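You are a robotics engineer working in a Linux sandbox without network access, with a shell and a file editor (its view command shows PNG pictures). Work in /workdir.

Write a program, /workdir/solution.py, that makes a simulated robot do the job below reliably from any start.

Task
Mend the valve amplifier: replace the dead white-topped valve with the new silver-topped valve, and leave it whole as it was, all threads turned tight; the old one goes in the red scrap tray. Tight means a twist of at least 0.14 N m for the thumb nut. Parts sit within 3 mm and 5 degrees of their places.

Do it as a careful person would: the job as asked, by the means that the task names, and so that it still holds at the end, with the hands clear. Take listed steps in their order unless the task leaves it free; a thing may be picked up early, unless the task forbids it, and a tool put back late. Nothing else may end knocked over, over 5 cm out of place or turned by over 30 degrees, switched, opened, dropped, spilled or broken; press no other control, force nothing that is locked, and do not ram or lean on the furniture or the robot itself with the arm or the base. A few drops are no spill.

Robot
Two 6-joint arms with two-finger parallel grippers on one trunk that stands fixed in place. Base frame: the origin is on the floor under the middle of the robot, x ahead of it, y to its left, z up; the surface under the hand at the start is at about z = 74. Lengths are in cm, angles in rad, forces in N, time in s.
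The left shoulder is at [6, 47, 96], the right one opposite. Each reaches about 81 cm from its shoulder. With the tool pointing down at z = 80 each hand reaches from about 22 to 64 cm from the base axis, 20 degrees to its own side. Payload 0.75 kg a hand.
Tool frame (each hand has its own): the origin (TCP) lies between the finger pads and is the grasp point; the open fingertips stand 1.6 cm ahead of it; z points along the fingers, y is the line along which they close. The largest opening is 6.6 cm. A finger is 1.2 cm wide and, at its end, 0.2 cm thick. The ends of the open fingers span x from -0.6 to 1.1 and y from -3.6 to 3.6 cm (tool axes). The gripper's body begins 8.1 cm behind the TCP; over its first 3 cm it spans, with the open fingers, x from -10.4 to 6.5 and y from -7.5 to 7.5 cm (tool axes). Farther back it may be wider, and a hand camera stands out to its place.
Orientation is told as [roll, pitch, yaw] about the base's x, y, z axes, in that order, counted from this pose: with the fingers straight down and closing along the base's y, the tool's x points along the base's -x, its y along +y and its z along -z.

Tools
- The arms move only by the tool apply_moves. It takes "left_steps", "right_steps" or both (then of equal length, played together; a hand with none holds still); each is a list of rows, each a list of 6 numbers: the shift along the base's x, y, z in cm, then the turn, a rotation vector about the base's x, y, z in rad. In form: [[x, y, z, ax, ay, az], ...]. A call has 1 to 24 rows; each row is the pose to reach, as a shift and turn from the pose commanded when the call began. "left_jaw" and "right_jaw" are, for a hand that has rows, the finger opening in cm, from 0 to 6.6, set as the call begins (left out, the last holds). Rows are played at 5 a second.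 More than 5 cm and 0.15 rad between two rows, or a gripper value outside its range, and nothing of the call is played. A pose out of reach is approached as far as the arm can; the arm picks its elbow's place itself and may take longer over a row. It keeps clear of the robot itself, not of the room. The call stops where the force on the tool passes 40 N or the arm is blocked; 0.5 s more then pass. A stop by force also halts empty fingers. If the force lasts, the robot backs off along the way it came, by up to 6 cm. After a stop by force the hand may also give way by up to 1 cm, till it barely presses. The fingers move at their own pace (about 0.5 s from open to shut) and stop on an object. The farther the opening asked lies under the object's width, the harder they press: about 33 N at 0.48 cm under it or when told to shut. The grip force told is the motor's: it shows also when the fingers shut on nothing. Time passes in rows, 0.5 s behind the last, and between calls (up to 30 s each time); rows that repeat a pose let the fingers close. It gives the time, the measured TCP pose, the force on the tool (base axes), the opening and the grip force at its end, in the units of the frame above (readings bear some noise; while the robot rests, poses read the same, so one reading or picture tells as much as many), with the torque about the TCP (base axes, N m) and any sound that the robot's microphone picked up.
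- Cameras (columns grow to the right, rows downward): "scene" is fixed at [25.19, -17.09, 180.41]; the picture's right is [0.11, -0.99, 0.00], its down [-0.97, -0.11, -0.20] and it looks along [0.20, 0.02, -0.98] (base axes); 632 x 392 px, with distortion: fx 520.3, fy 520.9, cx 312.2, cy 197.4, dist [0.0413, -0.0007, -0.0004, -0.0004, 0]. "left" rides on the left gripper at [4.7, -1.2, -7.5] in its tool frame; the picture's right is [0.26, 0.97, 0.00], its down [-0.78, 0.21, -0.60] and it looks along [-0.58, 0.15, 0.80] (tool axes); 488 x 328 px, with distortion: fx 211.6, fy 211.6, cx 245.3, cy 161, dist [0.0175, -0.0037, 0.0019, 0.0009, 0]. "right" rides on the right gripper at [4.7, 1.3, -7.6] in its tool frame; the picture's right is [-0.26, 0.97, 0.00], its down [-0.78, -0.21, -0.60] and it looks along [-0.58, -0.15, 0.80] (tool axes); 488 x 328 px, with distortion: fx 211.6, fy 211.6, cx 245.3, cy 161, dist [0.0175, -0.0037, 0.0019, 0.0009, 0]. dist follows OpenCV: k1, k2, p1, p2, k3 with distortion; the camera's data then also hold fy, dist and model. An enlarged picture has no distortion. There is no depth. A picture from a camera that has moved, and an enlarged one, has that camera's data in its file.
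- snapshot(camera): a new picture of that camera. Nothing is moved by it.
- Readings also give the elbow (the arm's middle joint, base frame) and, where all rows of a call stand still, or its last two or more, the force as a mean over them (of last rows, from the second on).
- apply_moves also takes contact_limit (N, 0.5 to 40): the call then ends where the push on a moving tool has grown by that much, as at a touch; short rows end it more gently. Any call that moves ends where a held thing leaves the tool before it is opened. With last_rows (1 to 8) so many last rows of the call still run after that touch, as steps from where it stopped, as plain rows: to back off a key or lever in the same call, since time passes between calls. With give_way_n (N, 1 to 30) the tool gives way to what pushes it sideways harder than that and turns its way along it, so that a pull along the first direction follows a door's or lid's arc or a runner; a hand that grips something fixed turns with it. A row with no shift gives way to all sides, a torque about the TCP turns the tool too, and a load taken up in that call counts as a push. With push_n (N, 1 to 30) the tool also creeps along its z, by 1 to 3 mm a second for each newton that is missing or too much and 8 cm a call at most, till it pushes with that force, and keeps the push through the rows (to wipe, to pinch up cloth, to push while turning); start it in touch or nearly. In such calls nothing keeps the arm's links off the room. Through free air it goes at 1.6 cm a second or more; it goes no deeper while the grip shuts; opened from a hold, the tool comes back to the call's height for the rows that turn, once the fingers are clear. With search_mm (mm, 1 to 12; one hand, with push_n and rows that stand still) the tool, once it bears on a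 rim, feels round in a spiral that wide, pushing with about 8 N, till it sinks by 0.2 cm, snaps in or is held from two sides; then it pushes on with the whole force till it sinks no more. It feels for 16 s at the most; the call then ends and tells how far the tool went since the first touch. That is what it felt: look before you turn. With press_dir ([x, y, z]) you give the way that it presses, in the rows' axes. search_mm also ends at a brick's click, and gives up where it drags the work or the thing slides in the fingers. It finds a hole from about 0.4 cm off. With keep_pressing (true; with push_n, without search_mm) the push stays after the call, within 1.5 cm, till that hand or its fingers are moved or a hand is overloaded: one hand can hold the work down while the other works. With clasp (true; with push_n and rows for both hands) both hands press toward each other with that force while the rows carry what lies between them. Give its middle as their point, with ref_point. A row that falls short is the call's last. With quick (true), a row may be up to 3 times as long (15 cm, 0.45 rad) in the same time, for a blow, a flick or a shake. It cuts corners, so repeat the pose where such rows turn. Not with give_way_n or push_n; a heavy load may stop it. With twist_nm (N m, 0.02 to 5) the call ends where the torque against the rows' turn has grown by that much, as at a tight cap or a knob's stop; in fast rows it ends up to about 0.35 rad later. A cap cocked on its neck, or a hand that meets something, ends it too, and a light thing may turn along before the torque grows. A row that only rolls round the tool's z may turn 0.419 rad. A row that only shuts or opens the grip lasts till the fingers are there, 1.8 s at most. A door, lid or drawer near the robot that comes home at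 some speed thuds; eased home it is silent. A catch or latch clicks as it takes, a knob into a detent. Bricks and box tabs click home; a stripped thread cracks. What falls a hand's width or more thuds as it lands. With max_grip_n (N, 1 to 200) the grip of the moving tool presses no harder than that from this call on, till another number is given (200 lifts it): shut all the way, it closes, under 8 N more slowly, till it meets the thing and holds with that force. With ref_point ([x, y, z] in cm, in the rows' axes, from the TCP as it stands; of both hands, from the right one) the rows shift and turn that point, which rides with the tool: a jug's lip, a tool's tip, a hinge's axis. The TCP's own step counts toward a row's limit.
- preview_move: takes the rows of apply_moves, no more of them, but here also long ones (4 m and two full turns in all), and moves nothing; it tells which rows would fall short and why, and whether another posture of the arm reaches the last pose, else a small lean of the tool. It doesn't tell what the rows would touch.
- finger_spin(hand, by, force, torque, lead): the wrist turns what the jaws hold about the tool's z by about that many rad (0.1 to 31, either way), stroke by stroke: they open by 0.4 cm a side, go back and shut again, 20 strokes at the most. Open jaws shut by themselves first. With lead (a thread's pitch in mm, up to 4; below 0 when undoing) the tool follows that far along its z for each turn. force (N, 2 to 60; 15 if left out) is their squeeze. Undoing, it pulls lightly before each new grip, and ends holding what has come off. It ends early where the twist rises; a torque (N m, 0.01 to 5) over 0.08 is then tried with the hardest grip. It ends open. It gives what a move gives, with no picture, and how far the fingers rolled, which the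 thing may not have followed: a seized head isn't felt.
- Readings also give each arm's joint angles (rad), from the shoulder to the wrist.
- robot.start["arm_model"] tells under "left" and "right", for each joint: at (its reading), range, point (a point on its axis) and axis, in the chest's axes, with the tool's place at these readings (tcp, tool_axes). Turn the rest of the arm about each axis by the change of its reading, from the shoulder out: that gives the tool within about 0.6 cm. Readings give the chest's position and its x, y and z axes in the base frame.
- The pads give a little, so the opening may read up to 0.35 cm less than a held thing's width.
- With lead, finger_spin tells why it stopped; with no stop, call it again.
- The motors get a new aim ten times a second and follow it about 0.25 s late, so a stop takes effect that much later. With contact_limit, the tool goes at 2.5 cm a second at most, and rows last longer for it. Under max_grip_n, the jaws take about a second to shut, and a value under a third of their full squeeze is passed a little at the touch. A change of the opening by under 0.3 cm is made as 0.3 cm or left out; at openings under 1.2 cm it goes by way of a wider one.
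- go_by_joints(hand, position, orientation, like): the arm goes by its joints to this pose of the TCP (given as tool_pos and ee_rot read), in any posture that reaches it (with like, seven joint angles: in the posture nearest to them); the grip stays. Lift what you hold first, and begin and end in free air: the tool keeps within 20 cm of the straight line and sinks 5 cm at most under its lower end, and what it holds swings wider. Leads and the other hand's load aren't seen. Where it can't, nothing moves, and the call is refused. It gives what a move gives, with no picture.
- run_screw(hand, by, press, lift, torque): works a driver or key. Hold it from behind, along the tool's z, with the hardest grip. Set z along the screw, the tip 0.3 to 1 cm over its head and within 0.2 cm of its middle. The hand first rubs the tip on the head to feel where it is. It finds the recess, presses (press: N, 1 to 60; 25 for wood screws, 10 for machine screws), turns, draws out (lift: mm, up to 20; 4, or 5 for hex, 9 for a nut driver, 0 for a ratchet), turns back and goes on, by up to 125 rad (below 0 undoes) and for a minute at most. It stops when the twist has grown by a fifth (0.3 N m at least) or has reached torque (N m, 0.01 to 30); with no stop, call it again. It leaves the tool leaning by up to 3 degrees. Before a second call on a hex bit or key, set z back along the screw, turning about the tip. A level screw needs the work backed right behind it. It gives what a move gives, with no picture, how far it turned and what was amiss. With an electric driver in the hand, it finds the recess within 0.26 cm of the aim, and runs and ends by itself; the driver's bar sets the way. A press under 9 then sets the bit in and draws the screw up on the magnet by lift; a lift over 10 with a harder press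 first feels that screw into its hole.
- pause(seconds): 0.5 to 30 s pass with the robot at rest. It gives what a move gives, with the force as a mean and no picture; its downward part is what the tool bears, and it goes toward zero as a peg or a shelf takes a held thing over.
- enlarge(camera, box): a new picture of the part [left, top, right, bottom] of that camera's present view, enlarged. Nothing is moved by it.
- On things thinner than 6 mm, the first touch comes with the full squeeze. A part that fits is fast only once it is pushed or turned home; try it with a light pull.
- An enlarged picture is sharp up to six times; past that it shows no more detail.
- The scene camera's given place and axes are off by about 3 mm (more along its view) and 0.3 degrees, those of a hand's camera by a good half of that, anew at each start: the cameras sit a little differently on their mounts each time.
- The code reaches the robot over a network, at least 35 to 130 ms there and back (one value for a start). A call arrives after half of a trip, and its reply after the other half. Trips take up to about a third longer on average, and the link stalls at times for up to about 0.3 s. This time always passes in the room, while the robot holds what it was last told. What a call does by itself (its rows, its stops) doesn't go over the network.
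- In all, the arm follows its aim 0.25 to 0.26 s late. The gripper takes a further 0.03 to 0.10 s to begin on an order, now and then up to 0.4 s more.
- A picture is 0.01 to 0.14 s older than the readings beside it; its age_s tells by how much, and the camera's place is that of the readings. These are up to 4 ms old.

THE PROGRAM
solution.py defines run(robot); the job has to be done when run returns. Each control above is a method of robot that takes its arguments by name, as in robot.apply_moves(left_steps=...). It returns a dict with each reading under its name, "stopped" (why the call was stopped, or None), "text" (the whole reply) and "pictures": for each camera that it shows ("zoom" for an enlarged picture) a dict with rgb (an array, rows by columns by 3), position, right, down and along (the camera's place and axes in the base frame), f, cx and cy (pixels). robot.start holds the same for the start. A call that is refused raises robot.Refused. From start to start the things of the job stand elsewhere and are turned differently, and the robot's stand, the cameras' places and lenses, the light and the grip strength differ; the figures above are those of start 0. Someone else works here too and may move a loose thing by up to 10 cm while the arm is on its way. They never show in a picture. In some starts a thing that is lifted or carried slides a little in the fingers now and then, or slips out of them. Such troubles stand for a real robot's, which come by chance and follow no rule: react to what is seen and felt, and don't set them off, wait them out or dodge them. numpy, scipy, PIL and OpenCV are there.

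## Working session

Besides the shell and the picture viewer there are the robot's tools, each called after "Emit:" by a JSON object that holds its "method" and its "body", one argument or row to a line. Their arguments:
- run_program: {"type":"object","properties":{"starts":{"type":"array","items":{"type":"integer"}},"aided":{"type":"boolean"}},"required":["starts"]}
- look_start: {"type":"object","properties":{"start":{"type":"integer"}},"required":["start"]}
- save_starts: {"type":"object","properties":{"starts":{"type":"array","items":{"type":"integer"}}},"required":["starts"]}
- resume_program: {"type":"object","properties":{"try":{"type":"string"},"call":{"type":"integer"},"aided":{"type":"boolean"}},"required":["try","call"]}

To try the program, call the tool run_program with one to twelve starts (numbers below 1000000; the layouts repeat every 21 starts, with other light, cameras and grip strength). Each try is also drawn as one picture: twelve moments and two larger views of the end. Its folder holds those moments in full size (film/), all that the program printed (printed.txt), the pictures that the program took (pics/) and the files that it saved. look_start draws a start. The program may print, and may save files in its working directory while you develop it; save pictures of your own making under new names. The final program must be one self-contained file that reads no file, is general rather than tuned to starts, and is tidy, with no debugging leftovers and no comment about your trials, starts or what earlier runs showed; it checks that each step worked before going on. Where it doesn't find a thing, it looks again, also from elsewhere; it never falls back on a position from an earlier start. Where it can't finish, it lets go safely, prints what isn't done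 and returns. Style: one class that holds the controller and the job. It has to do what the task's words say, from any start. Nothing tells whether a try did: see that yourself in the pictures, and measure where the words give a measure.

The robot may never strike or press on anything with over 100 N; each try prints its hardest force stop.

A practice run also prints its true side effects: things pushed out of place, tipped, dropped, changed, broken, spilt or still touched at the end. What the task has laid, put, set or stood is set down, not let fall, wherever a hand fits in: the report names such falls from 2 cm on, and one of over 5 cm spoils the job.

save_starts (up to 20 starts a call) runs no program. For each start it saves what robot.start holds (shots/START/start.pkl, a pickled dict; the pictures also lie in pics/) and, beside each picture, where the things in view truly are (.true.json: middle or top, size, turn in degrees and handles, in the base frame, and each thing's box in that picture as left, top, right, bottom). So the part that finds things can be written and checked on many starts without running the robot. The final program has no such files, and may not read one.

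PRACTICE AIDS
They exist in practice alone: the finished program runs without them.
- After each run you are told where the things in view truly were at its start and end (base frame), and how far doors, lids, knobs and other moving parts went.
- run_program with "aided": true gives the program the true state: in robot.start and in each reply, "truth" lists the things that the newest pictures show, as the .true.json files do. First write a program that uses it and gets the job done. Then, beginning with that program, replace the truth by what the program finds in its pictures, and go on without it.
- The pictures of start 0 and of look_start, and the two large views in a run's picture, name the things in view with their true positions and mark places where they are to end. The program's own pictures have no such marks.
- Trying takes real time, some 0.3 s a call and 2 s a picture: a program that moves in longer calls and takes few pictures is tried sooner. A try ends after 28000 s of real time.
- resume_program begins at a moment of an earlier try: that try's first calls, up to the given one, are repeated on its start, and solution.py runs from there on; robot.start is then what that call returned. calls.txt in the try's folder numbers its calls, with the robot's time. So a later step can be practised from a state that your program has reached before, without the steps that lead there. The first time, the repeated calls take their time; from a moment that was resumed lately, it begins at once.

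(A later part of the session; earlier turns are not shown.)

```bash
cd /workdir; cat src/a_*.py src/b_*.py src/c_*.py
```

```text
"""Mend the valve amplifier.

The amplifier is taken apart from the top (thumb nuts, cage, caps, retainer), the dead valve is laid in
the scrap tray, the new valve is stood up in the wooden block and plugged in, and all is put back.

The arms are soft and read their pose some degrees wrong, so edge models of the parts are fitted to the
hand cameras' pictures: the amplifier tells where a hand truly is, and a held part how it sits in the
fingers. Lengths are in cm, angles in rad, forces in N; poses are 4 x 4 matrices.
"""
from contextlib import suppress
from functools import lru_cache
from itertools import product, takewhile
from types import SimpleNamespace as Record

import cv2
import numpy as np
from scipy.spatial import ConvexHull
from scipy.spatial.transform import Rotation

# ---------------------------------------------------------------------------------------------- geometry

EX, EY, EZ = np.eye(3)
DOWN = np.diag([-1., 1., -1.])
norm = np.linalg.norm


def unit(v):
    return v / np.maximum(norm(v, axis=-1, keepdims=True), 1e-9)


def rot(v):
    return cv2.Rodrigues(np.array(v, float))[0]


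def rvec(R):
    return Rotation.from_matrix(R).as_rotvec()


def wrapped(angle, period=2 * np.pi):
    return (angle + period / 2) % period - period / 2


def pose(p=(0, 0, 0), R=np.eye(3)):
    T = np.eye(4)
    T[:3, :3], T[:3, 3] = R, p
    return T


def turned(yaw):
    return pose(R=rot(yaw * EZ))


def inv(T):
    return pose(-T[:3, :3].T @ T[:3, 3], T[:3, :3].T)


def moved(T, points):
    return np.asarray(points, float) @ T[:3, :3].T + T[:3, 3]


def gap(goal, T):
    """Shift and rotation vector, in the outer axes, that take T to goal."""
    return np.r_[goal[:3, 3] - T[:3, 3], rvec(goal[:3, :3] @ T[:3, :3].T)]


def shifted(T, step):
    return pose(T[:3, 3] + step[:3], T[:3, :3] if len(step) == 3 else rot(step[3:]) @ T[:3, :3])


def nudged(T, step, about):
    """T after a shift and a turn about a point, all in T's own axes."""
    R = rot(step[3:])
    return T @ pose(about + step[:3] - R @ about, R)


def offset(T, origin, about):
    """The step by which nudged takes origin to T."""
    D = inv(origin) @ T
    return np.r_[moved(D, about) - about, rvec(D[:3, :3])]


def tilt(T):
    return np.arccos(np.clip(T[2, 2], -1, 1))


def headings(count):
    return np.arange(count) * 2 * np.pi / count


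def square(radius, step):
    """Level offsets that fill a square."""
    ticks = np.arange(-round(radius / step), round(radius / step) + 1) * step
    return np.array(list(product(ticks, ticks, [0])))


# ------------------------------------------------------------------------------------------------ shapes
# A piece is a pair of edge samples and the planes of a convex solid (or None). An edge sample is a row:
# point, tangent, the normals of the two faces that meet there, rounding radius, whether it shows as a
# crease, spacing, and the number of its solid. A sample without normals is the side of a round rod.

NO_EDGES = np.zeros((0, 16))


def samples(points, tangent, first, second, rounding, crease, spacing):
    E = np.full((len(points), 16), -1.)
    E[:, :3], E[:, 3:6], E[:, 6:9], E[:, 9:12] = points, tangent, first, second
    E[:, 12:15] = rounding, crease, spacing
    return E


def line(a, b, first, second, rounding=0, crease=True, step=.25):
    a, b = np.array(a, float), np.array(b, float)
    count = max(2, round(norm(b - a) / step))
    points = a + np.outer((np.arange(count) + .5) / count, b - a)
    return samples(points, unit(b - a), first, second, rounding, crease, norm(b - a) / count)


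def circle(count, axis=EZ, span=(0, 2 * np.pi)):
    angle = span[0] + (np.arange(count) + .5) * (span[1] - span[0]) / count
    across = np.roll(np.abs(axis), 1)
    return np.outer(np.cos(angle), across) + np.outer(np.sin(angle), np.roll(across, 1))


def ring(centre, radius, count, face=EZ, rounding=0, crease=True, flat=False, span=(0, 2 * np.pi)):
    out = circle(count, face, span)
    return samples(np.array(centre) + out * (radius - rounding) - face * rounding, np.cross(face, out), face,
                   face if flat else out, rounding, crease, radius * (span[1] - span[0]) / count)


def marks(*edges):
    return [(np.vstack(edges), None)]


def hull(points):
    return [(NO_EDGES, np.unique(ConvexHull(points).equations.round(6), axis=0))]


def solid(low, high):
    return [(NO_EDGES, np.c_[np.vstack([np.eye(3), -np.eye(3)]), np.r_[np.negative(high), low]])]


def box(low, high, rounding=0, corner=0, crease=False, bottom=False, upright=True, step=.25):
    (x0, y0, z0), (x1, y1, z1), r, c = low, high, rounding, max(corner, rounding)
    E = []
    for z, face in [(z1 - r, EZ)] + [(z0 + r, -EZ)] * bottom:
        E += [line([x, y0 + c, z], [x, y1 - c, z], face, side, r, crease, step)
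              for x, side in ((x0 + r, -EX), (x1 - r, EX))]
        E += [line([x0 + c, y, z], [x1 - c, y, z], face, side, r, crease, step)
              for y, side in ((y0 + r, -EY), (y1 - r, EY))]
    if upright:
        E += [line([x, y, z0 + r + .1], [x, y, z1 - r - .1], first, second, c, False, step)
              for x, first in ((x0 + c, -EX), (x1 - c, EX)) for y, second in ((y0 + c, -EY), (y1 - c, EY))]
    return [(np.vstack(E), solid(low, high)[0][1])]


def rod(foot, radius, length, axis=EZ, rounding=0, crease=True, top=0, bottom=0, step=.25):
    """A round rod; top and bottom are the numbers of samples round its ends."""
    foot, E = np.array(foot, float), [NO_EDGES]
    if top:
        E.append(ring(foot + axis * length, radius, top, axis, rounding, crease))
    if bottom:
        E.append(ring(foot, radius, bottom, -axis, 0, False))
    if step:
        E += [line(foot + axis * .05, foot + axis * (length - rounding - .05), 0, 0, side * radius, False, step)
              for side in (1, -1)]
    normals = np.vstack([circle(12, axis), axis, -axis])
    return [(np.vstack(E), np.c_[normals, -normals @ foot - np.r_[np.full(12, radius), length, 0]])]


def ball(centre, radius, count):
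    height, angle = np.linspace(-.95, .95, count)[:, None], np.arange(count) * 2.39996
    tangents = np.c_[np.sqrt(1 - height ** 2) * np.c_[np.cos(angle), np.sin(angle)], height]
    return marks(samples(np.tile(centre, (count, 1)), tangents, 0, 0, radius, False, 8 * radius / count))


def placed(pieces, T):
    out = []
    for E, planes in pieces:
        E = E.copy()
        E[:, :12] = (E[:, :12].reshape(-1, 3) @ T[:3, :3].T).reshape(-1, 12)
        E[:, :3] += T[:3, 3]
        out.append((E, None if planes is None else planes @ inv(T)))
    return out


def shape(pieces):
    edges, solids = [NO_EDGES], []
    for E, planes in pieces:
        edges.append(E.copy())
        edges[-1][:, 15] = -1 if planes is None else len(solids)
        solids += [] if planes is None else [planes]
    return Record(pieces=pieces, edges=np.vstack(edges), planes=np.vstack(solids + [np.zeros((0, 4))]),
                  starts=np.cumsum([0] + [len(planes) for planes in solids[:-1]]))


def distance(body, points):
    """How far each point at least is from the solids of a shape; below 0 inside."""
    return np.maximum.reduceat(points @ body.planes[:, :3].T + body.planes[:, 3], body.starts, axis=1).min(1)


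def pierce(body, points, rays, grow=0):
    """How far along each ray, from 0 to 1, it leaves each solid of a shape; 0 where it misses the solid."""
    if not len(body.planes):
        return np.zeros((len(points), 1))
    height, slope = points @ body.planes[:, :3].T + body.planes[:, 3] - grow, rays @ body.planes[:, :3].T
    cut = -height / np.where(np.abs(slope) < 1e-9, 1e-9, slope)
    enter = np.maximum.reduceat(np.where(slope <= -1e-9, cut, 0), body.starts, axis=1)
    leave = np.minimum.reduceat(np.where(slope > -1e-9, cut, 1), body.starts, axis=1).clip(0, 1)
    return np.where(np.maximum(enter, 0) < leave, leave, 0)


def hidden(body, points, eye, grow, owner=-1):
    """Which points the solids of a shape hide from an eye; a point's own solid does not count."""
    hit = pierce(body, points, eye - points, grow) > 0
    return (hit & (np.reshape(owner, (-1, 1)) != np.arange(hit.shape[1]))).any(1)


def on_top(body, points):
    """The points, each at the height of the highest solid of a shape there, or on the table."""
    return np.c_[points[:, :2], 20 * pierce(body, points * [1, 1, 0], 20 * EZ).max(1)]


def skin(low, high, step=2):
    """Points on the faces of a box."""
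    ticks = [np.linspace(a, b, int(np.ceil((b - a) / step)) + 1) for a, b in zip(low, high)]
    points = np.array(list(product(*ticks)))
    return points[(np.isclose(points, low) | np.isclose(points, high)).any(1)]


# ------------------------------------------------------------------------------------------------ models
# The bench frame lies on the table under the middle of the cage, with y along the cage and the knobs
# toward -x. A part's own frame lies in the middle of the face that it is seated on.

NUT_Y, CAP_Y, VALVE_Y = 7.8, 5.6, 2.4
DECK_Z, SOCKET_Z, RETAINER_Z, CAP_Z, NUT_Z, BLOCK_Z = 3.8, 4.2, 11.02, 11.32, 13.5, 2.26
PINS = circle(8, span=(-np.pi / 8, 15 * np.pi / 8)) * .87


def chassis():
    pieces = (box([-4.02, -13, 0], [9.52, 13, DECK_Z], .32)
              + marks(line([-4.03, -12.5, 3.685], [-4.03, 12.5, 3.685], -EX, -EX))
              + box([5.24, 3.4, DECK_Z], [7.76, 11, 9.49]) + solid([4.2, 4.3, DECK_Z], [9.1, 10.2, 9])
              + box([5.24, -11.19, DECK_Z], [7.76, -5.22, 8.3]) + solid([4.2, -10.8, DECK_Z], [9.1, -5.9, 7.8])
              + rod([6.81, -.79, DECK_Z], 1.26, 4.76, rounding=.05, top=24))
    for y in (1.8, 6.2):
        pieces += rod([-4.02, y, 2.54], .84, 1.13, -EX, .08, False, top=20)
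    for side in (1, -1):
        pieces += marks(line([-4.03, side * 12.82, .7], [-4.03, side * 12.82, 3.1], -EX, -EX))
        for y, radius, shoulder, pin, tip in ((CAP_Y, .45, RETAINER_Z, .23, 12.5), (NUT_Y, .4, 13.3, .25, 14.65)):
            pieces += rod([0, side * y, DECK_Z], radius, shoulder - DECK_Z, top=14, step=.5)
            pieces += rod([0, side * y, shoulder], pin, tip - shoulder - .15, step=.2)
            pieces += marks(ring([0, side * y, tip], .14, 10, flat=True))
        socket = np.array([0, side * VALVE_Y, SOCKET_Z])
        pieces += rod(socket - .4 * EZ, 1.67, .4, rounding=.05, top=32, step=0)
        pieces += marks(ring(socket, .4, 16, flat=True), *[ring(socket + pin, .15, 6, flat=True) for pin in PINS])
    return pieces


def retainer():
    (edges, planes), = box([-1.8, -6.6, 0], [1.8, 6.6, .3], corner=1, bottom=True, upright=False, step=.2)
    corners = [ring([x, y, z], 1, 6, face, crease=False, span=(k * np.pi / 2, (k + 1) * np.pi / 2))
               for k, (x, y) in enumerate([(.8, 5.6), (-.8, 5.6), (-.8, -5.6), (.8, -5.6)])
               for z, face in ((.3, EZ), (0, -EZ))]
    holes = [ring([0, side * y, .3], radius, count, flat=True)
             for y, radius, count in ((VALVE_Y, 1.03, 24), (CAP_Y, .3, 12)) for side in (1, -1)]
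    return [(np.vstack([edges] + corners + holes), planes)]


def valve():
    return (rod([0, 0, 0], 1.48, 2, rounding=.03, top=32, bottom=32, step=.2) + rod([0, 0, 2], 1.41, 3.7, step=.3)
            + ball([0, 0, 5.77], 1.41, 48) + rod([0, 0, 5.7], .8, 1.1, step=0)
            + rod([0, 0, 0], .39, 1.4, -EZ, .15, False, top=12))


def tray():
    rim = marks(line([4.5, -5.7, 2.8], [4.5, 5.7, 2.8], EZ, EZ), line([-3.7, 6.5, 2.8], [3.7, 6.5, 2.8], EZ, EZ))
    half = rim + solid([4.2, -6.4, 0], [4.4, 6.4, 2.7]) + solid([-4.4, 6.2, 0], [4.4, 6.4, 2.7])
    return half + placed(half, turned(np.pi)) + solid([-4.2, -6.2, 0], [4.2, 6.2, .38])


def nut():
    hub = marks(*[ring([0, 0, z], radius, count, -EZ) for z, radius, count in ((0, .6, 20), (.44, 1.07, 32))],
                ring([0, 0, 0], .25, 16, -EZ, flat=True), ring([0, 0, 1.46], .25, 16, flat=True))
    return rod([0, 0, .44], 1.07, 1.02, rounding=.05, top=32, step=.15) + rod([0, 0, 0], .6, .44, step=.15) + hub


def cap():
    return (rod([0, 0, 0], .75, 1.53, crease=False, top=24, bottom=24, step=.12)
            + marks(ring([0, 0, 1.68], .6, 20), ring([0, 0, 0], .28, 16, -EZ, flat=True)))


def resting(sort, slant):
    """A thing's pose on the table when its z axis slants so far toward x, with its spot over the origin."""
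    T = pose(R=rot(slant * EY)) @ pose(-sort.spot * EZ)
    return shifted(T, -moved(T, sort.shape.edges[:, :3])[:, 2].min() * EZ)


def kind(name, pieces, **traits):
    """A sort of thing. Its traits:
    clear: the share of its outline that shows even in a poor picture; folds: its symmetry about z, 0 if round;
    slants: the angles of its z axis in which it can rest, the usual one first;
    colour: its chroma, or None if it is just dark; spot, size: where on its axis, and how widely, that shows;
    level: how high over the table that is when it rests;
    width, opening: how wide it is in the fingers, and how far they open for it;
    hold, waist: how high the fingers take it from above and from the side;
    entry, started, guided: how high over its seat it meets its guide, is surely on it, and is clear of it;
    mouth: its point that meets the guide; askew: how far the tool may lean from its grip.
    """
    body, entry = shape(pieces), traits.get('entry', 0)
    points = np.c_[body.edges[::3, :3], np.abs(body.edges[::3, 12])]
    middle = (points[:, :3].min(0) + points[:, :3].max(0)) / 2
    sort = Record(**{'clear': .48, 'folds': 0, 'slants': (0,), 'spot': 0, 'started': entry - .28, 'guided': entry,
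                     'mouth': np.zeros(3), 'askew': .02, **traits}, name=name, shape=body, points=points,
                  middle=middle, span=(norm(points[:, :3] - middle, axis=1) + points[:, 3]).max())
    sort.rests = [resting(sort, slant) if slant else pose() for slant in sort.slants]
    return sort


CHASSIS = chassis()
NUT = kind('thumb nut', nut(), slants=(0, .75, np.pi / 2, np.pi), clear=.38, colour=(.22, -1), spot=.95, size=1,
           level=1.3, width=2.1, opening=3.3, hold=1.38, waist=.95, entry=1.15, askew=.22)
CAP = kind('cap', cap(), slants=(0, np.pi / 2, np.pi), clear=.38, colour=(-.5, .55), spot=.8, size=.75, level=1.2,
           width=1.3, opening=2.8, hold=1.5, waist=.8, entry=1.18)
CAGE = kind('cage', box([-2.8, -9, 0], [2.8, 9, 9.7], corner=.37, bottom=True)
            + marks(*[ring([0, y, 9.7], .31, 12, flat=True) for y in (NUT_Y, -NUT_Y)]), clear=.55, folds=2,
            colour=None, size=3, level=8, width=5.55, opening=6.6, hold=7.4, entry=1.35, guided=10.85, mouth=9.5 * EZ)
RETAINER = kind('retainer', retainer(), folds=2, colour=(.8, -.15), size=2, level=.3, width=3.5, opening=4.8, hold=1,
                entry=1.48)
VALVE = kind('valve', valve(), slants=(np.pi / 2,), clear=.35, colour=(.25, -.04), spot=1, size=1.3, level=1.7,
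             width=2.8, opening=4.3, hold=4.5, waist=3.3, entry=1.4, started=.92, mouth=-1.4 * EZ)
BLOCK = kind('wooden block', box([-2.38, -2.38, .63], [2.38, 2.38, BLOCK_Z], corner=.22, crease=True)
             + box([-2.39, -3.79, 0], [2.39, 3.79, .63], .05, bottom=True, upright=False)
             + marks(ring([0, 0, BLOCK_Z], 1.1, 32, flat=True)), folds=2, colour=(.38, -.5), size=2.4, level=2)
TRAY = kind('scrap tray', tray(), folds=2, colour=(1.1, 0), size=4, level=2)
AMPLIFIER = kind('amplifier', CHASSIS + placed(CAGE.shape.pieces, pose(DECK_Z * EZ)), folds=1, colour=None, size=3,
                 level=12)

# -------------------------------------------------------------------------------------------------- arms
# Poses of an arm are counted from its shoulder; side is 1 for the right arm and -1 for the left one.

SHOULDER, UPPER_ARM, FOREARM, WRIST = np.array([6., -47, 0]), np.array([5.955, 0, 30]), 30., 19.98
LOWEST = np.array([-2.9, -1.7, .6, -2.95, .3, -2.95])
HIGHEST = np.array([2.9, 1.15, 2.6, 2.95, 2.12, 2.95])
PAD, TIPS = .6 * EZ, pose(-.12 * EX)
HAND_BOXES = (([-3, -7.5, -11.3], [3, 7.5, -8.1]), ([-3, -3, -23], [3, 3, -12]),
              ([-11.3, -2.4, -15.5], [-5.5, 2.4, -10]), ([4.3, -2.6, -9.6], [6.5, 2.6, -7.4]))
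HAND_BODY = np.vstack([skin(*corners) for corners in HAND_BOXES])


def forward(q, side):
    """The tool's pose, and a point and the direction of each joint's axis."""
    T, points, axes = pose(), [], []
    links = (0 * EZ, 0 * EZ, UPPER_ARM, FOREARM * EZ, 0 * EZ, 0 * EZ)
    for link, axis, angle in zip(links, (side * EZ, EY, EY, side * EZ, EY, side * EZ), q):
        T = T @ pose(link, rot(axis * angle))
        points.append(T[:3, 3])
        axes.append(T[:3, :3] @ axis)
    return T @ pose(WRIST * EZ), np.array(points), np.array(axes)


def jacobian(q, side, point):
    """How a point of the tool shifts and turns with each joint."""
    T, points, axes = forward(q, side)
    return np.c_[np.cross(axes, moved(T, point) - points), axes].T


def inverse(T, side, straightest):
    """Joint angles for a pose. Where the elbow would be too straight, the tool leans about its pads."""
    pad, R, hand, upper = moved(T, PAD), T[:3, :3], WRIST + PAD[2], norm(UPPER_ARM)
    kink = np.arctan2(UPPER_ARM[0], UPPER_ARM[2])
    reach = upper ** 2 + FOREARM ** 2 + 2 * upper * FOREARM * np.cos(straightest - kink)
    allowed = np.arccos(np.clip((pad @ pad + hand ** 2 - reach) / (2 * hand * norm(pad)), -1, 1))
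    R = rot(unit(np.cross(R[:, 2], pad)) * max(0, np.arccos(R[:, 2] @ unit(pad)) - allowed)) @ R
    wrist = pad - hand * R[:, 2]
    heading = np.arctan2(wrist[1], wrist[0])
    elbow = kink + np.arccos(np.clip((wrist @ wrist - upper ** 2 - FOREARM ** 2) / (2 * upper * FOREARM), -1, 1))
    arm = UPPER_ARM + FOREARM * rot(elbow * EY)[:, 2]
    pitch = np.arctan2(norm(wrist[:2]), wrist[2]) - np.arctan2(arm[0], arm[2])
    M = (rot(heading * EZ) @ rot((pitch + elbow) * EY)).T @ R
    return np.array([side * heading, pitch, elbow, side * np.arctan2(M[1, 2], M[0, 2]),
                     np.arccos(np.clip(M[2, 2], -1, 1)), side * np.arctan2(M[2, 1], -M[2, 0])])


def within_range(q, slack=0.):
    return bool(np.all((np.array(q) > LOWEST - slack) & (np.array(q) < HIGHEST + slack)))


def burden(q, side):
    """How hard the hand's weight turns each joint, about 1 at most."""
    return -jacobian(q, side, -8 * EZ)[2] / [1, 50, 30, 12, 12, np.inf]


def lag(q, side, way):
    """How far past q a joint has to be aimed, for weight and friction, if it arrives going a given way."""
    load = burden(q, side)
    friction = np.array([.0025, .004, .003, .0025, .004, .003]) + np.abs(load) * [0, .0125, .003, .001, .001, 0]
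    return way * friction - load * [0, .02, .009, .002, .002, 0]


def finger_edges(width):
    ends = (([-.05, -.007, 1.672], [.7, -.007, 1.66]), ([-.207, .007, 1.527], [-1.462, .355, -2]),
            ([.829, .329, 1.55], [1.316, 1.308, -.8]))
    return shape(marks(*[line(*(np.array(pair) + width / 2 * EY) * [1, side, 1], EX - EZ, EX - EZ, step=.1)
                         for pair in ends for side in (1, -1)]))


def finger_solids(width):
    tip = [*product((-.24, .93), (-.08, .35), [1.76]), *product((-2.8, 2.4), (.42, 3.4), [-5.5])]
    root = [(x, y, z) for x, z in ((2.1, -3.3), (2.95, -4.3), (3.2, -6.8), (-2.8, -6.8), (-2.8, -5.5))
            for y in (.17, 3.4)]
    return [hull((np.array(corners) + width / 2 * EY) * [1, side, 1])[0] for corners in (tip, root) for side in (1, -1)]


@lru_cache(maxsize=16)
def hand_points(width):
    """Points on the hand, each with the room that it needs."""
    tip = np.array(list(product((-.16, .35, .85), (0, .27), [1.68], [0])))
    root = np.array(list(product((-2.7, 0, 2.9), (.4, 3.3), [-5.5], [.7])))
    finger = np.linspace(tip, root, 10).reshape(-1, 4) + [0, width / 2, 0, 0]
    return np.vstack([finger, finger * [1, -1, 1, 1], np.c_[HAND_BODY, np.full(len(HAND_BODY), 1.2)]])


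def lacking(T, width):
    """How far the tool has to be raised from T for its fingers to be above the table."""
    return max(0, -moved(T, hand_points(width)[:, :3])[:, 2].min())


def grip_pose(height, yaw, lean=0.):
    """The tool with its pads on the z axis, leaning about the line that they close along."""
    return pose(height * EZ, rot(yaw * EZ) @ DOWN @ rot(lean * EY)) @ pose(-PAD)
```

```bash
cd /workdir; cat src/d_*.py src/e_*.py
```

```text
# ------------------------------------------------------------------------------------------------ vision
# A view is an undistorted picture with its focal length f, its centre c, its colour cast and the camera's
# pose T. Screens are pairs of a shape and its pose that may hide what is looked for.

def camera_pose(picture):
    axes = np.c_[picture['right'], picture['down'], picture['along']]
    return pose(picture['position'], Rotation.from_matrix(axes).as_matrix())


def make_view(picture, T, cast):
    return Record(image=cv2.GaussianBlur(picture['rgb'].astype(np.float32), (0, 0), .7), f=picture['f'],
                  c=np.array([picture['cx'], picture['cy']]), T=T, cast=cast, maps={})


def project(view, points):
    return points[..., :2] / np.maximum(points[..., 2:], .5) * view.f + view.c


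def in_sight(view, points, screens, margin=3):
    """Which points lie within the picture and behind no screen."""
    ahead = moved(inv(view.T), points)
    pixels = project(view, ahead)
    inside = (pixels > margin) & (pixels < np.array(view.image.shape[1::-1]) - 1 - margin)
    seen = (ahead[:, 2] > 1) & inside.all(1)
    for body, T in screens:
        seen[seen] = ~hidden(body, moved(inv(T), points[seen]), moved(inv(T), view.T[:3, 3]), .02)
    return seen


def outline(body, T, view, screens=(), margin=3):
    """The edge samples of a shape that a view should show, with their pixels, normals and weights."""
    M = inv(view.T) @ T
    eye, E = inv(M)[:3, 3], body.edges
    point, tangent, first, second, radius = E[:, :3], E[:, 3:6], E[:, 6:9], E[:, 9:12], E[:, 12:13]
    sight, middle = unit(point - eye), unit(first + second)
    a, b, along = (first * sight).sum(1), (second * sight).sum(1), (tangent * sight).sum(1)
    side = ~first.any(1)
    rim, fold = side | (a * b < 0), (a < -.08) & (b < -.08) & (E[:, 13] > 0)
    out = unit(np.cross(tangent, sight))
    out *= np.where(side | ((out * middle).sum(1) > 0), 1, -1)[:, None]
    sine = np.clip(radius / norm(np.cross(point - eye, tangent), axis=1, keepdims=True), -.9, .9)
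    out = out * np.sqrt(1 - sine ** 2) - sine * unit(sight - tangent * along[:, None])
    point = point + radius * np.where(rim[:, None], out, middle)
    keep = np.flatnonzero((rim | fold) & (np.abs(along) < .97))
    keep = keep[in_sight(view, moved(T, point[keep]), screens, margin)]
    keep = keep[~hidden(body, point[keep], eye, -.03, E[keep, 15])]
    ahead = moved(M, point[keep])
    pixels = project(view, ahead)
    run = (project(view, ahead + .01 * tangent[keep] @ M[:3, :3].T) - pixels) / .01
    return Record(points=point[keep], pixels=pixels, normals=unit(run) @ [[0, 1], [-1, 0]],
                  weights=np.minimum(1, (norm(run, axis=1) * E[keep, 14] / 3) ** 2))


def crossings(view, edge, reach):
    """Where the three clearest edges cross each sample's normal, and how clear they are."""
    steps = np.arange(-reach - 2, reach + 3.)
    across = edge.normals[:, None, None] * steps[:, None]
    along = (edge.normals @ [[0, 1], [-1, 0]])[:, None, None] * np.array([-2, 0, 2])[:, None, None]
    pixels = (edge.pixels[:, None, None] + across + along).astype(np.float32).reshape(len(across), -1, 2)
    profile = cv2.remap(view.image, pixels, None, cv2.INTER_LINEAR, borderMode=cv2.BORDER_REPLICATE)
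    profile = profile.reshape(len(across), 3, -1, 3).mean(1)
    slope = norm(profile[:, 2:] - profile[:, :-2], axis=2)
    a, b, c = slope[:, :-2], slope[:, 1:-1], slope[:, 2:]
    power = np.where((b >= a) & (b > c), b / (10 + .06 * norm(profile[:, 2:-2], axis=2)), 0)
    place = steps[2:-2] + np.clip(.5 * (a - c) / np.minimum(a - 2 * b + c, -1e-6), -.5, .5)
    best = np.argsort(-power, axis=1)[:, :3]
    power = np.take_along_axis(power, best, 1)
    return np.take_along_axis(place, best, 1), np.where(power > .35, power ** 2 / (1 + power ** 2), 0)


def fit(body, guess, cov, views, screens=(), about=np.zeros(3), reaches=(6, 3), start=None):
    """Pull a shape onto the edges of some views. The score is the share of its outline that is found."""
    T, prior = guess if start is None else start, np.linalg.inv(cov)
    for reach in reaches:
        rows = []
        for view in views:
            edge, M = outline(body, T, view, screens), inv(view.T) @ T
            if len(edge.points):
                ahead = moved(M, edge.points)
                pull = np.c_[edge.normals, -(edge.normals * ahead[:, :2]).sum(1) / ahead[:, 2]]
                pull = pull * (view.f / ahead[:, 2:]) @ M[:3, :3]
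                rows.append((np.c_[pull, np.cross(edge.points - about, pull)], edge.weights[:, None],
                             *crossings(view, edge, reach)))
        if not rows:
            return Record(T=T, cov=cov, score=0, support=0, surprise=0)
        J, weights, place, power = map(np.vstack, zip(*rows))
        strayed, step = offset(T, guess, about), np.zeros(6)
        for blur in np.geomspace(reach * .6, max(.6, reach * .15), 8):
            match = power * np.exp(-.5 * ((place - (J @ step)[:, None]) / blur) ** 2)
            match *= weights / (match.sum(1, keepdims=True) + .08) / (4 * max(blur, 1) ** 2)
            information = J.T @ (J * match.sum(1, keepdims=True)) + prior
            step = np.linalg.solve(information, J.T @ (match * place).sum(1) - prior @ strayed)
        T = nudged(T, step, about)
    found = (weights * power * np.exp(-.5 * ((place - (J @ step)[:, None]) / 1.2) ** 2)).max(1).sum()
    strayed = offset(T, guess, about)
    return Record(T=T, cov=np.linalg.inv(information), score=found / (weights.sum() + 2), support=weights.sum(),
                  surprise=np.sqrt(strayed @ prior @ strayed))


def edge_maps(view, blur):
    """For twelve directions, how much nearer each pixel is to such an edge than its surroundings are."""
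    if blur not in view.maps:
        image = cv2.GaussianBlur(view.image, (0, 0), .8)
        gx, gy = cv2.Sobel(image, cv2.CV_32F, 1, 0) / 4, cv2.Sobel(image, cv2.CV_32F, 0, 1) / 4
        xx, xy, yy = (gx * gx).sum(2), (gx * gy).sum(2), (gy * gy).sum(2)
        power = (xx + yy) / (8 + .05 * norm(image, axis=2)) ** 2
        angle, maps = .5 * np.arctan2(2 * xy, xx - yy), []
        for k in range(12):
            near = (power / (1 + power) * np.cos(angle - k * np.pi / 12) ** 24).astype(np.float32)
            near = cv2.GaussianBlur(cv2.dilate(near, np.ones((blur | 1, blur | 1), np.uint8)), (0, 0), blur * .6)
            maps.append(np.pad(near - .7 * cv2.GaussianBlur(near, (0, 0), blur * 2.5), 1))
        view.maps[blur] = np.array(maps)
    return view.maps[blur]


def rate(view, edge, T, steps, about, blur):
    """How well an outline, nudged by each of many steps, lies on the view's edges."""
    pick = np.linspace(0, len(edge.points) - 1, min(200, len(edge.points))).astype(int)
    M, (height, width) = inv(view.T) @ T, view.image.shape[:2]
    turns = (M[:3, :3] @ Rotation.from_rotvec(steps[:, 3:]).as_matrix()).transpose(0, 2, 1)
    pixels = project(view, (edge.points[pick] - about) @ turns + moved(M, about + steps[:, :3])[:, None]) + 1.5
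    angle = np.arctan2(edge.normals[pick, 1], edge.normals[pick, 0]) + (steps[:, 3:] @ M[2, :3])[:, None]
    values = edge_maps(view, blur)[np.round(angle * 12 / np.pi).astype(int) % 12,
                                   np.clip(pixels[..., 1], 0, height + 1).astype(int),
                                   np.clip(pixels[..., 0], 0, width + 1).astype(int)]
    return values @ edge.weights[pick] / (edge.weights[pick].sum() + 2)


def match(body, guess, cov, view, screens=(), about=np.zeros(3), tries=1200):
    """Like fit, but from the best of many poses drawn round the guess, so as not to stick on a wrong edge."""
    edge, starts = outline(body, guess, view, screens, margin=-30), [guess]
    if len(edge.points) >= 12:
        spread, random = np.linalg.cholesky(cov).T, np.random.default_rng(0)
        draws = random.normal(size=(tries, 6)) * 1.3
        for blur, stride in zip((7, 7, 4, 4, 2, 2), .35 * .7 ** np.arange(6)):
            merit = rate(view, edge, guess, draws @ spread, about, blur) - .004 * (draws ** 2).sum(1)
            best = draws[np.argsort(-merit)[:50]]
            jitter = random.normal(size=(300, 6)) * random.uniform(.2, 1, (300, 1)) * stride
            draws = np.vstack([best, np.repeat(best, 6, axis=0) + jitter])
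        starts += [nudged(guess, draw @ spread, about) for draw in best[[0, 10, 40]]]
    fits = [fit(body, guess, cov * 4, [view], screens, about, (5, 3), start) for start in starts]
    return max(fits, key=lambda found: found.score - .005 * found.surprise ** 2)


def chroma(rgb):
    """The logarithms of red and blue over green."""
    logs = np.log(rgb + 10.)
    return logs[..., ::2] - logs[..., 1:2]


def colour_cast(rgb):
    """The chroma of a picture that shows mostly the grey table and the black fingers."""
    pixels = rgb.reshape(-1, 3)
    return np.median(chroma(pixels[pixels.sum(1) > pixels.sum(1).mean()]), axis=0)


def colours(view, points):
    pixels = np.round(project(view, moved(inv(view.T), points))).astype(int)
    return view.image[pixels[:, 1], pixels[:, 0]]


def tint(view, points, colour):
    """How much of a colour, or of darkness, a view shows at some points: up to 1, below 0 if far too much."""
    rgb = colours(view, points)
    if colour is None:
        return np.clip(1.6 - 2 * rgb.sum(1) / np.percentile(view.image[::4, ::4].sum(2), 70), 0, 1)
    colour = np.array(colour) / np.dot(colour, colour)
    along, across = ((chroma(rgb) - view.cast) @ np.c_[colour, colour @ [[0, 1], [-1, 0]]]).T
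    return np.clip(along, 0, 1) * np.exp(-(across / (.35 * np.maximum(along, .6))) ** 2) - 2 * np.clip(along - 2.3, 0, 1)


def doubt(T, shifts, turns):
    """A covariance for a part at T, in its own axes, from spreads along and about the outer axes."""
    axes = np.kron(np.eye(2), T[:3, :3])
    return axes.T @ np.diag(np.r_[shifts, turns] ** 2) @ axes


def is_round(sort, T):
    """Whether a thing in this pose looks the same from all sides."""
    return not sort.folds and abs(T[2, 2]) > .99


def settled(T, sort, rest, height):
    """The nearest pose in which a thing rests in a given way on a level surface."""
    R = T[:3, :3] @ rest[:3, :3].T
    flat = pose(height * EZ) @ turned(np.arctan2(R[1, 0] - R[0, 1], R[0, 0] + R[1, 1])) @ rest
    return shifted(flat, (moved(T, sort.middle) - moved(flat, sort.middle)) * [1, 1, 0])


def patches(sort, view, screens, centre, radius, floor=shape([])):
    """Where, within a square on the table or on a floor, a view shows a thing's colour; the clearest first."""
    step = max(.3, sort.size / 4)
    grid = on_top(floor, square(radius, step) + [centre[0], centre[1], 0]) + sort.level * EZ
    seen, heat = in_sight(view, grid, screens), np.zeros(len(grid), np.float32)
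    heat[seen] = tint(view, grid[seen], sort.colour)
    heat = cv2.GaussianBlur(heat.reshape(round(len(grid) ** .5), -1), (0, 0), .6 * sort.size / step)
    peaks = np.flatnonzero((heat == cv2.dilate(heat, np.ones((9, 9), np.uint8))) & (heat > .2))
    return grid[peaks[np.argsort(grid[peaks, 2] - 3 * heat.flat[peaks])]]


def recognise(sort, view, screens, patch, slack=1):
    """The best fit of a thing that rests at a patch; slack widens its height and tilt."""
    offsets, fits = square(max(1.2 * sort.size, .6 * sort.span), .15 * sort.size), []
    blur = int(np.clip(.2 * sort.size * view.f / norm(view.T[:3, 3] - patch), 2, 7))
    for rest in sort.rests:
        period, rated = .1 if is_round(sort, rest) else 2 * np.pi / max(1, sort.folds), []
        for yaw in np.arange(-period / 2, period / 2, np.pi / 18):
            T = pose(patch - sort.level * EZ) @ turned(yaw) @ rest
            edge = outline(sort.shape, T, view, screens)
            if len(edge.points) >= 12:
                merit = rate(view, edge, T, np.c_[offsets @ T[:3, :3], 0 * offsets], np.zeros(3), blur)
                rated.append((merit.max(), shifted(T, offsets[merit.argmax()])))
        starts = [T for _, T in sorted(rated, key=lambda item: -item[0])]
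        for T in starts[:3] + [T for T in starts if T[:3, 2] @ starts[0][:3, 2] < .5][:1]:
            cov = doubt(T, [.2 * sort.size] * 2 + [.2 * slack], [.006 * slack] * 2 + [.001 if is_round(sort, T) else .08])
            fits.append(match(sort.shape, T, cov, view, screens, sort.middle, tries=600))
            fits[-1].rest = rest
    return max(fits, key=lambda found: (found.score - .25) * found.support ** .5, default=Record(score=0, support=0))


# ------------------------------------------------------------------------------------------------- robot
# A Kalman filter holds, for each arm, its joints' zero errors, their bending under weight, its shoulder's
# place and what is left over in the present posture, and last the amplifier's place and heading.

TABLE, BODY_X, NEAR_X, FAR_X = 74 * EZ, 12, 24, 63
ARM_DOUBT = np.array([.012, .025, .03, .03, .04, .03, 0, .015, .015, .02, .03, 0, .4, .4, .3])
POSTURE_DOUBT = np.array([.003, .004, .005, .008, .008, .01])
COMPLIANCE = np.array([0, 3e-5, 3e-5, 0, 0, 0])
ROLL, HOVER = np.eye(6)[5], .6
STROKE, THREAD, LEAD, TIGHT, TOUCH = 2.88, 38., .0127, .14, 12


class Trouble(Exception):
    """A step did not go as it should."""


class Mender:
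    def __init__(self, robot):
        self.robot, self.now = robot, robot.start
        self.state = np.zeros(46)
        self.cov = np.diag(np.r_[ARM_DOUBT, POSTURE_DOUBT, ARM_DOUBT, POSTURE_DOUBT, np.zeros(4)] ** 2)
        self.right, self.left = self.new_hand('right', 1), self.new_hand('left', -1)
        self.hands = self.right, self.left
        self.things, self.dead = {}, None
        self.add('cage', CAGE, pose(DECK_Z * EZ))
        self.add('retainer', RETAINER, pose(RETAINER_Z * EZ))
        for name, side in ('right', -1), ('left', 1):
            self.add(name + ' nut', NUT, pose([0, side * NUT_Y, NUT_Z]))
            self.add(name + ' cap', CAP, pose([0, side * CAP_Y, CAP_Z]))
            self.add(name + ' valve', VALVE, pose([0, side * VALVE_Y, SOCKET_Z]))
        for name, sort in ('block', BLOCK), ('tray', TRAY), ('new valve', VALVE):
            self.add(name, sort)

    def add(self, name, sort, seat=None):
        """A thing has a pose T, which is None while it is held or missing; then last tells where it was.

        Of a nut, screwed tells by what angle it is on its thread.
        """
        self.things[name] = Record(name=name, sort=sort, seat=seat, T=seat, fitted=seat is not None, last=None,
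                                   unrest=.04, screwed=THREAD)

    def holder(self, thing):
        return next((hand for hand in self.hands if hand.held is thing), None)

    def new_hand(self, name, side):
        picture = self.now['pictures'][name]
        read = pose(self.now[name + '_tool_pos'],
                    Rotation.from_euler('xyz', self.now[name + '_ee_rot']).as_matrix() @ DOWN)
        return Record(name=name, side=side, slot=0 if side > 0 else 21,
                      shoulder=SHOULDER * [1, side, 1] + self.now['chest position'],
                      mount=inv(read) @ camera_pose(picture), f=picture['f'], cast=colour_cast(picture['rgb']),
                      c=np.array([picture['cx'], picture['cy']]), size=np.array(picture['rgb'].shape[1::-1]),
                      command=None, way=np.zeros(6), adrift=True, held=None, taken=None, grip=None)

    # ------------------------------------------------------------------------------- where the hands are

    def joints(self, hand):
        return np.delete(self.now[hand.name + '_joint angles'], 2)

    def width(self, hand):
        return self.now[hand.name + '_grip_width']

    def bench(self, state=None):
        """The bench frame in the robot's base frame."""
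        state = self.state if state is None else state
        return pose(TABLE + state[42:45]) @ turned(state[45])

    def errors(self, hand, q, state):
        """An arm's shoulder in the bench frame, and how far its joints truly are from their readings q."""
        own = state[hand.slot:hand.slot + 21]
        return (inv(self.bench(state)) @ pose(hand.shoulder + own[12:15]),
                own[:6] + own[6:12] * burden(q, hand.side) + own[15:])

    def where(self, hand, q=None, state=None):
        """The tool's true pose in the bench frame."""
        q = self.joints(hand) if q is None else q
        shoulder, bend = self.errors(hand, q, self.state if state is None else state)
        return shoulder @ forward(q + bend, hand.side)[0]

    def solve(self, hand, goal):
        """The joint readings with which the tool is truly at goal."""
        q = self.joints(hand)
        for _ in range(3):
            shoulder, bend = self.errors(hand, q, self.state)
            q = inverse(inv(shoulder) @ goal, hand.side, LOWEST[2] + .02 + bend[2]) - bend
        return q

    def forget_posture(self, hand, turn):
        """Let the errors that belong to one posture fade, after the joints have turned so far."""
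        keep, fresh, span = np.ones(46), np.zeros(46), slice(hand.slot + 15, hand.slot + 21)
        keep[span], fresh[span] = np.exp(-turn / .5), POSTURE_DOUBT ** 2
        self.state = self.state * keep
        self.cov = self.cov * np.outer(keep, keep) + np.diag(fresh * (1 - keep ** 2))

    # -------------------------------------------------------------------------------------------- moving

    def act(self, control, **arguments):
        before = [self.joints(hand) for hand in self.hands]
        self.now = getattr(self.robot, control)(**arguments)
        for hand, q in zip(self.hands, before):
            self.forget_posture(hand, norm(self.joints(hand) - q))
            if self.now['stopped']:
                self.lose_command(hand)

    def lose_command(self, hand):
        """After a stop the commanded poses of both hands are the measured ones."""
        hand.command, hand.way, hand.adrift = self.joints(hand), np.zeros(6), True

    def eased(self, hand):
        """The command with which an arm stays as it is; aimed past its friction, it would creep on."""
        if not (hand.adrift or hand.way.any()):
            return hand.command
        q, hand.way = self.joints(hand), np.zeros(6)
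        return q + lag(q, hand.side, 0)

    def anchor(self, hand):
        """Command the pose that a hand is in, so that later rows count from a known command."""
        command = self.eased(hand)
        T = forward(command, hand.side)[0]
        self.act('go_by_joints', hand=hand.name, position=list(T[:3, 3] + hand.shoulder),
                 orientation=list(Rotation.from_matrix(T[:3, :3] @ DOWN).as_euler('xyz')),
                 like=list(np.insert(command, 2, 0)))
        if not self.now['stopped']:
            hand.command, hand.adrift = command, False

    def play(self, hand, commands, jaw=None):
        """Send joint commands as rows, split where they are too long."""
        rows, last = [], hand.command
        for command in commands:
            step = gap(forward(command, hand.side)[0], forward(last, hand.side)[0])
            rolls_only = np.allclose(command[:5], last[:5])
            parts = abs(command[5] - last[5]) / .4 if rolls_only else max(norm(step[:3]) / 4.5, norm(step[3:]) / .135)
            rows += list(np.linspace(last, command, int(parts) + 2)[1:])
            last = command
        options = {} if jaw is None else {hand.name + '_jaw': jaw}
        for first in range(0, len(rows), 24):
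            batch, origin = rows[first:first + 24], forward(hand.command, hand.side)[0]
            options[hand.name + '_steps'] = [list(gap(forward(row, hand.side)[0], origin)) for row in batch]
            self.act('apply_moves', **options)
            hand.command = batch[-1]
            if self.now['stopped'] or 'out of reach' in self.now['text']:
                self.lose_command(hand)
                if self.now['stopped'] or np.abs(hand.command - batch[-1]).max() > .1:
                    raise Trouble(f'the {hand.name} arm was stopped ({self.now["stopped"] or "out of reach"})')

    def follow(self, hand, path, jaw=None):
        """Take the joints along a path of readings, allowing for weight and friction."""
        commands, last = [], self.joints(hand)
        for q in path:
            moving = np.abs(q - last) > .0012
            hand.way, last = np.where(moving, np.sign(q - last), hand.way), np.where(moving, q, last)
            commands.append(q + lag(q, hand.side, hand.way))
        self.play(hand, commands, jaw)

    def inch(self, hand, change, rows=2):
        """Turn some joints a little, while friction keeps the others exactly where they are."""
        q, moving = self.joints(hand), np.abs(change) > .0008
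        way = np.where(moving, np.sign(change), hand.way)
        command = hand.command + lag(q, hand.side, way) - lag(q, hand.side, hand.way)
        hand.way = way
        self.play(hand, np.linspace(command, command + change * moving, rows + 1)[1:])

    def straight(self, hand, start, goal, pace):
        step = gap(goal, start)
        count = int(max(norm(step[:3]) / pace, norm(step[3:]) / min(.11, .06 * pace))) + 1
        return [self.solve(hand, shifted(start, step * (k + 1) / count)) for k in range(count)]

    def glide(self, hand, goal, pace=1.):
        """Move in a straight line, by pace cm a row."""
        path = self.straight(hand, self.where(hand), goal, pace)
        if not (within_range(path, .07) and np.abs(np.diff([self.joints(hand)] + path, axis=0)).max() < 1):
            raise Trouble(f'the {hand.name} arm cannot go straight there')
        self.follow(hand, path)

    def rise(self, hand, height, pace=1.5):
        self.glide(hand, shifted(self.where(hand), height * EZ), pace)

    def set_jaw(self, hand, opening):
        self.play(hand, [self.eased(hand)] * 2, jaw=opening)

    def roll(self, hand, angle):
        """Turn the last joint by an angle."""
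        self.play(hand, [hand.command + ROLL * angle])

    # ------------------------------------------------------------------------------------------ planning

    def scene(self, without=None, small=True):
        """The shape of all that is known to stand on the bench, or of all but the small round parts."""
        return shape(CHASSIS + [piece for thing in self.things.values()
                                if thing.T is not None and thing is not without and (small or thing.sort.folds)
                                for piece in placed(thing.sort.shape.pieces, thing.T)])

    def other_hand(self, hand):
        other = self.left if hand is self.right else self.right
        body = [solid(*corners)[0] for corners in HAND_BOXES]
        return placed(finger_solids(self.width(other)) + body, self.where(other))

    def clearance(self, points, T, scene):
        """The room to spare round some points of a hand at T; there is none at the robot's own body."""
        spots, room = moved(T, points[:, :3]), points[:, 3]
        under = (spots[:, 2] - room).min() + .3
        if under < 0 or moved(self.bench(), spots)[:, 0].min() < BODY_X:
            return -1
        return min(under, (distance(scene, spots) - room).min())

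    def swings(self, hand, start, goal):
        """Paths of the joints between two poses: with the tool going straight, and with each joint turning evenly."""
        first, last = self.joints(hand) if start is None else self.solve(hand, start), self.solve(hand, goal)
        ends = [self.where(hand, q)[:3, 3] for q in (first, last)]
        arc = np.linspace(first, last, int(max(norm(ends[1] - ends[0]) / 3, np.abs(last - first).max() / .12)) + 2)
        yield [pose(place, self.where(hand, q)[:3, :3]) for place, q in zip(np.linspace(*ends, len(arc)), arc)], arc
        yield [self.where(hand, q) for q in arc], arc

    def travel(self, hand, goal, jaw=None):
        """Go to a pose by the lowest way over whatever stands in between."""
        if hand.adrift:
            self.anchor(hand)
        jaw = None if hand.held else jaw
        here, points = self.where(hand), hand_points(max(self.width(hand), jaw or 0))
        scene = shape(self.scene().pieces + self.other_hand(hand))
        if hand.held:
            load = hand.held.sort.points
            points = np.vstack([points, np.c_[moved(hand.grip, load[:, :3]), load[:, 3]]])
        rises = (np.arange(0, max(1, 35 - T[2, 3]), 2.5) for T in (here, goal))
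        for first, last in sorted(product(*rises), key=norm):
            up, over = shifted(here, first * EZ), shifted(goal, last * EZ)
            for poses, arc in self.swings(hand, up if first else None, over):
                if all(self.clearance(points, T, scene) > 1.4 for T in poses):
                    swing = [self.solve(hand, T) for T in poses[1:]]
                    path = self.straight(hand, here, up, 2.5) * bool(first) + swing
                    path += (swing[-1:] + self.straight(hand, over, goal, 2)) * bool(last)
                    if within_range(path, .07) and np.abs(swing - arc[1:]).max() < .6:
                        return self.follow(hand, path, jaw=jaw)
        raise Trouble(f'the {hand.name} arm has no free way')

    def effort(self, hand, T, opening, scene, lift=0., askew=.02):
        """How awkward it is to work at T and to go straight up from there; infinite if it cannot be done."""
        points = hand_points(opening)
        if self.clearance(points, T, scene) < 0:
            return np.inf
        path = [self.solve(hand, shifted(T, height * EZ)) for height in (0, lift, lift + 4)]
        if not within_range(path, .04) or np.abs(path[2] - path[0]).max() > 1:
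            return np.inf
        poses = [self.where(hand, q) for q in path]
        leaning = max(norm(gap(P, T)[3:]) for P in poses[:2])
        room = -1 if leaning > askew else min(self.clearance(points, P, scene) for P in poses)
        beyond = max(0, moved(self.bench() @ T, HAND_BODY)[:, 0].max() - FAR_X)
        margins = (HIGHEST - path[0])[[1, 2, 4]]
        cramped = max(0, .8 - room) + np.maximum([.1, .3, .1] - margins, 0) @ [20, 4, 20] + .1 * abs(path[0][5])
        return np.inf if room < 0 else 20 * leaning + cramped + .3 * beyond

    def plan(self, thing, grips, goals, hands):
        """The easiest hand, grip and goal for a thing, of grips and goals given with their own costs.

        A round thing arrives turned about its axis as suits the grip. Where the fingers reach below a thing,
        it is let go a little above its goal.
        """
        sort, scene, best = thing.sort, self.scene(without=thing), Record(cost=np.inf)

        def effort(hand, T, grip, give):
            short = lacking(T @ grip, sort.opening) * bool(give)
            return np.inf if short > give else short + self.effort(
                hand, shifted(T @ grip, short * EZ), sort.opening, scene, sort.guided * (T[2, 3] > 2), sort.askew)

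        holder, goals = self.holder(thing), sorted(goals, key=lambda goal: goal[0])
        takes = [(cost + 3 * (hand is self.left), hand, grip) for hand in hands for cost, grip in grips]
        if holder:
            takes = [(0, holder, inv(holder.grip)) for _, grip in grips if abs(tilt(grip) - tilt(holder.grip)) < .3][:1]
        for so_far, hand, grip in sorted(takes, key=lambda take: take[0]):
            if not holder and so_far < best.cost:
                so_far += effort(hand, thing.T, grip, 0)
            spin = turned(0 if sort.folds else wrapped(np.arctan2(grip[0, 1], grip[1, 1]), np.pi))
            for cost, goal in takewhile(lambda goal: so_far + goal[0] < best.cost - .1, goals):
                cost += so_far + effort(hand, goal @ spin, grip, 1)
                if cost < best.cost:
                    best = Record(cost=cost, hand=hand, grip=grip, goal=goal @ spin)
        return best

    def parking(self, thing, spot, yaws=None):
        """Free places on the table for a thing, each with a cost for lying off a spot or its mirror image."""
        sort, scene, places = thing.sort, self.scene(without=thing), []
        yaws = headings(1 if sort.folds else 8) if yaws is None else yaws
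        for step, side, yaw in product(square(8, 4), (1, -1), yaws):
            T = pose(([*spot, 0] + step) * [1, side, 1]) @ turned(yaw) @ sort.rests[0]
            points = moved(T, sort.points[:, :3])
            if distance(scene, points).min() > 3 and moved(self.bench(), points)[:, 0].min() > NEAR_X:
                places.append((.3 * norm(step) + (side < 0), T))
        return places

    def in_front(self, x, y, z, yaw=0., lean=0.):
        """A pose of the tool given in the robot's base frame, leaning the way that its camera looks."""
        return inv(self.bench()) @ pose([x, y, z]) @ grip_pose(0, yaw, -lean)

    def stand_by(self, hand):
        self.travel(hand, self.in_front(27, -40 * hand.side, 104, .3 * hand.side), jaw=6.6)
```

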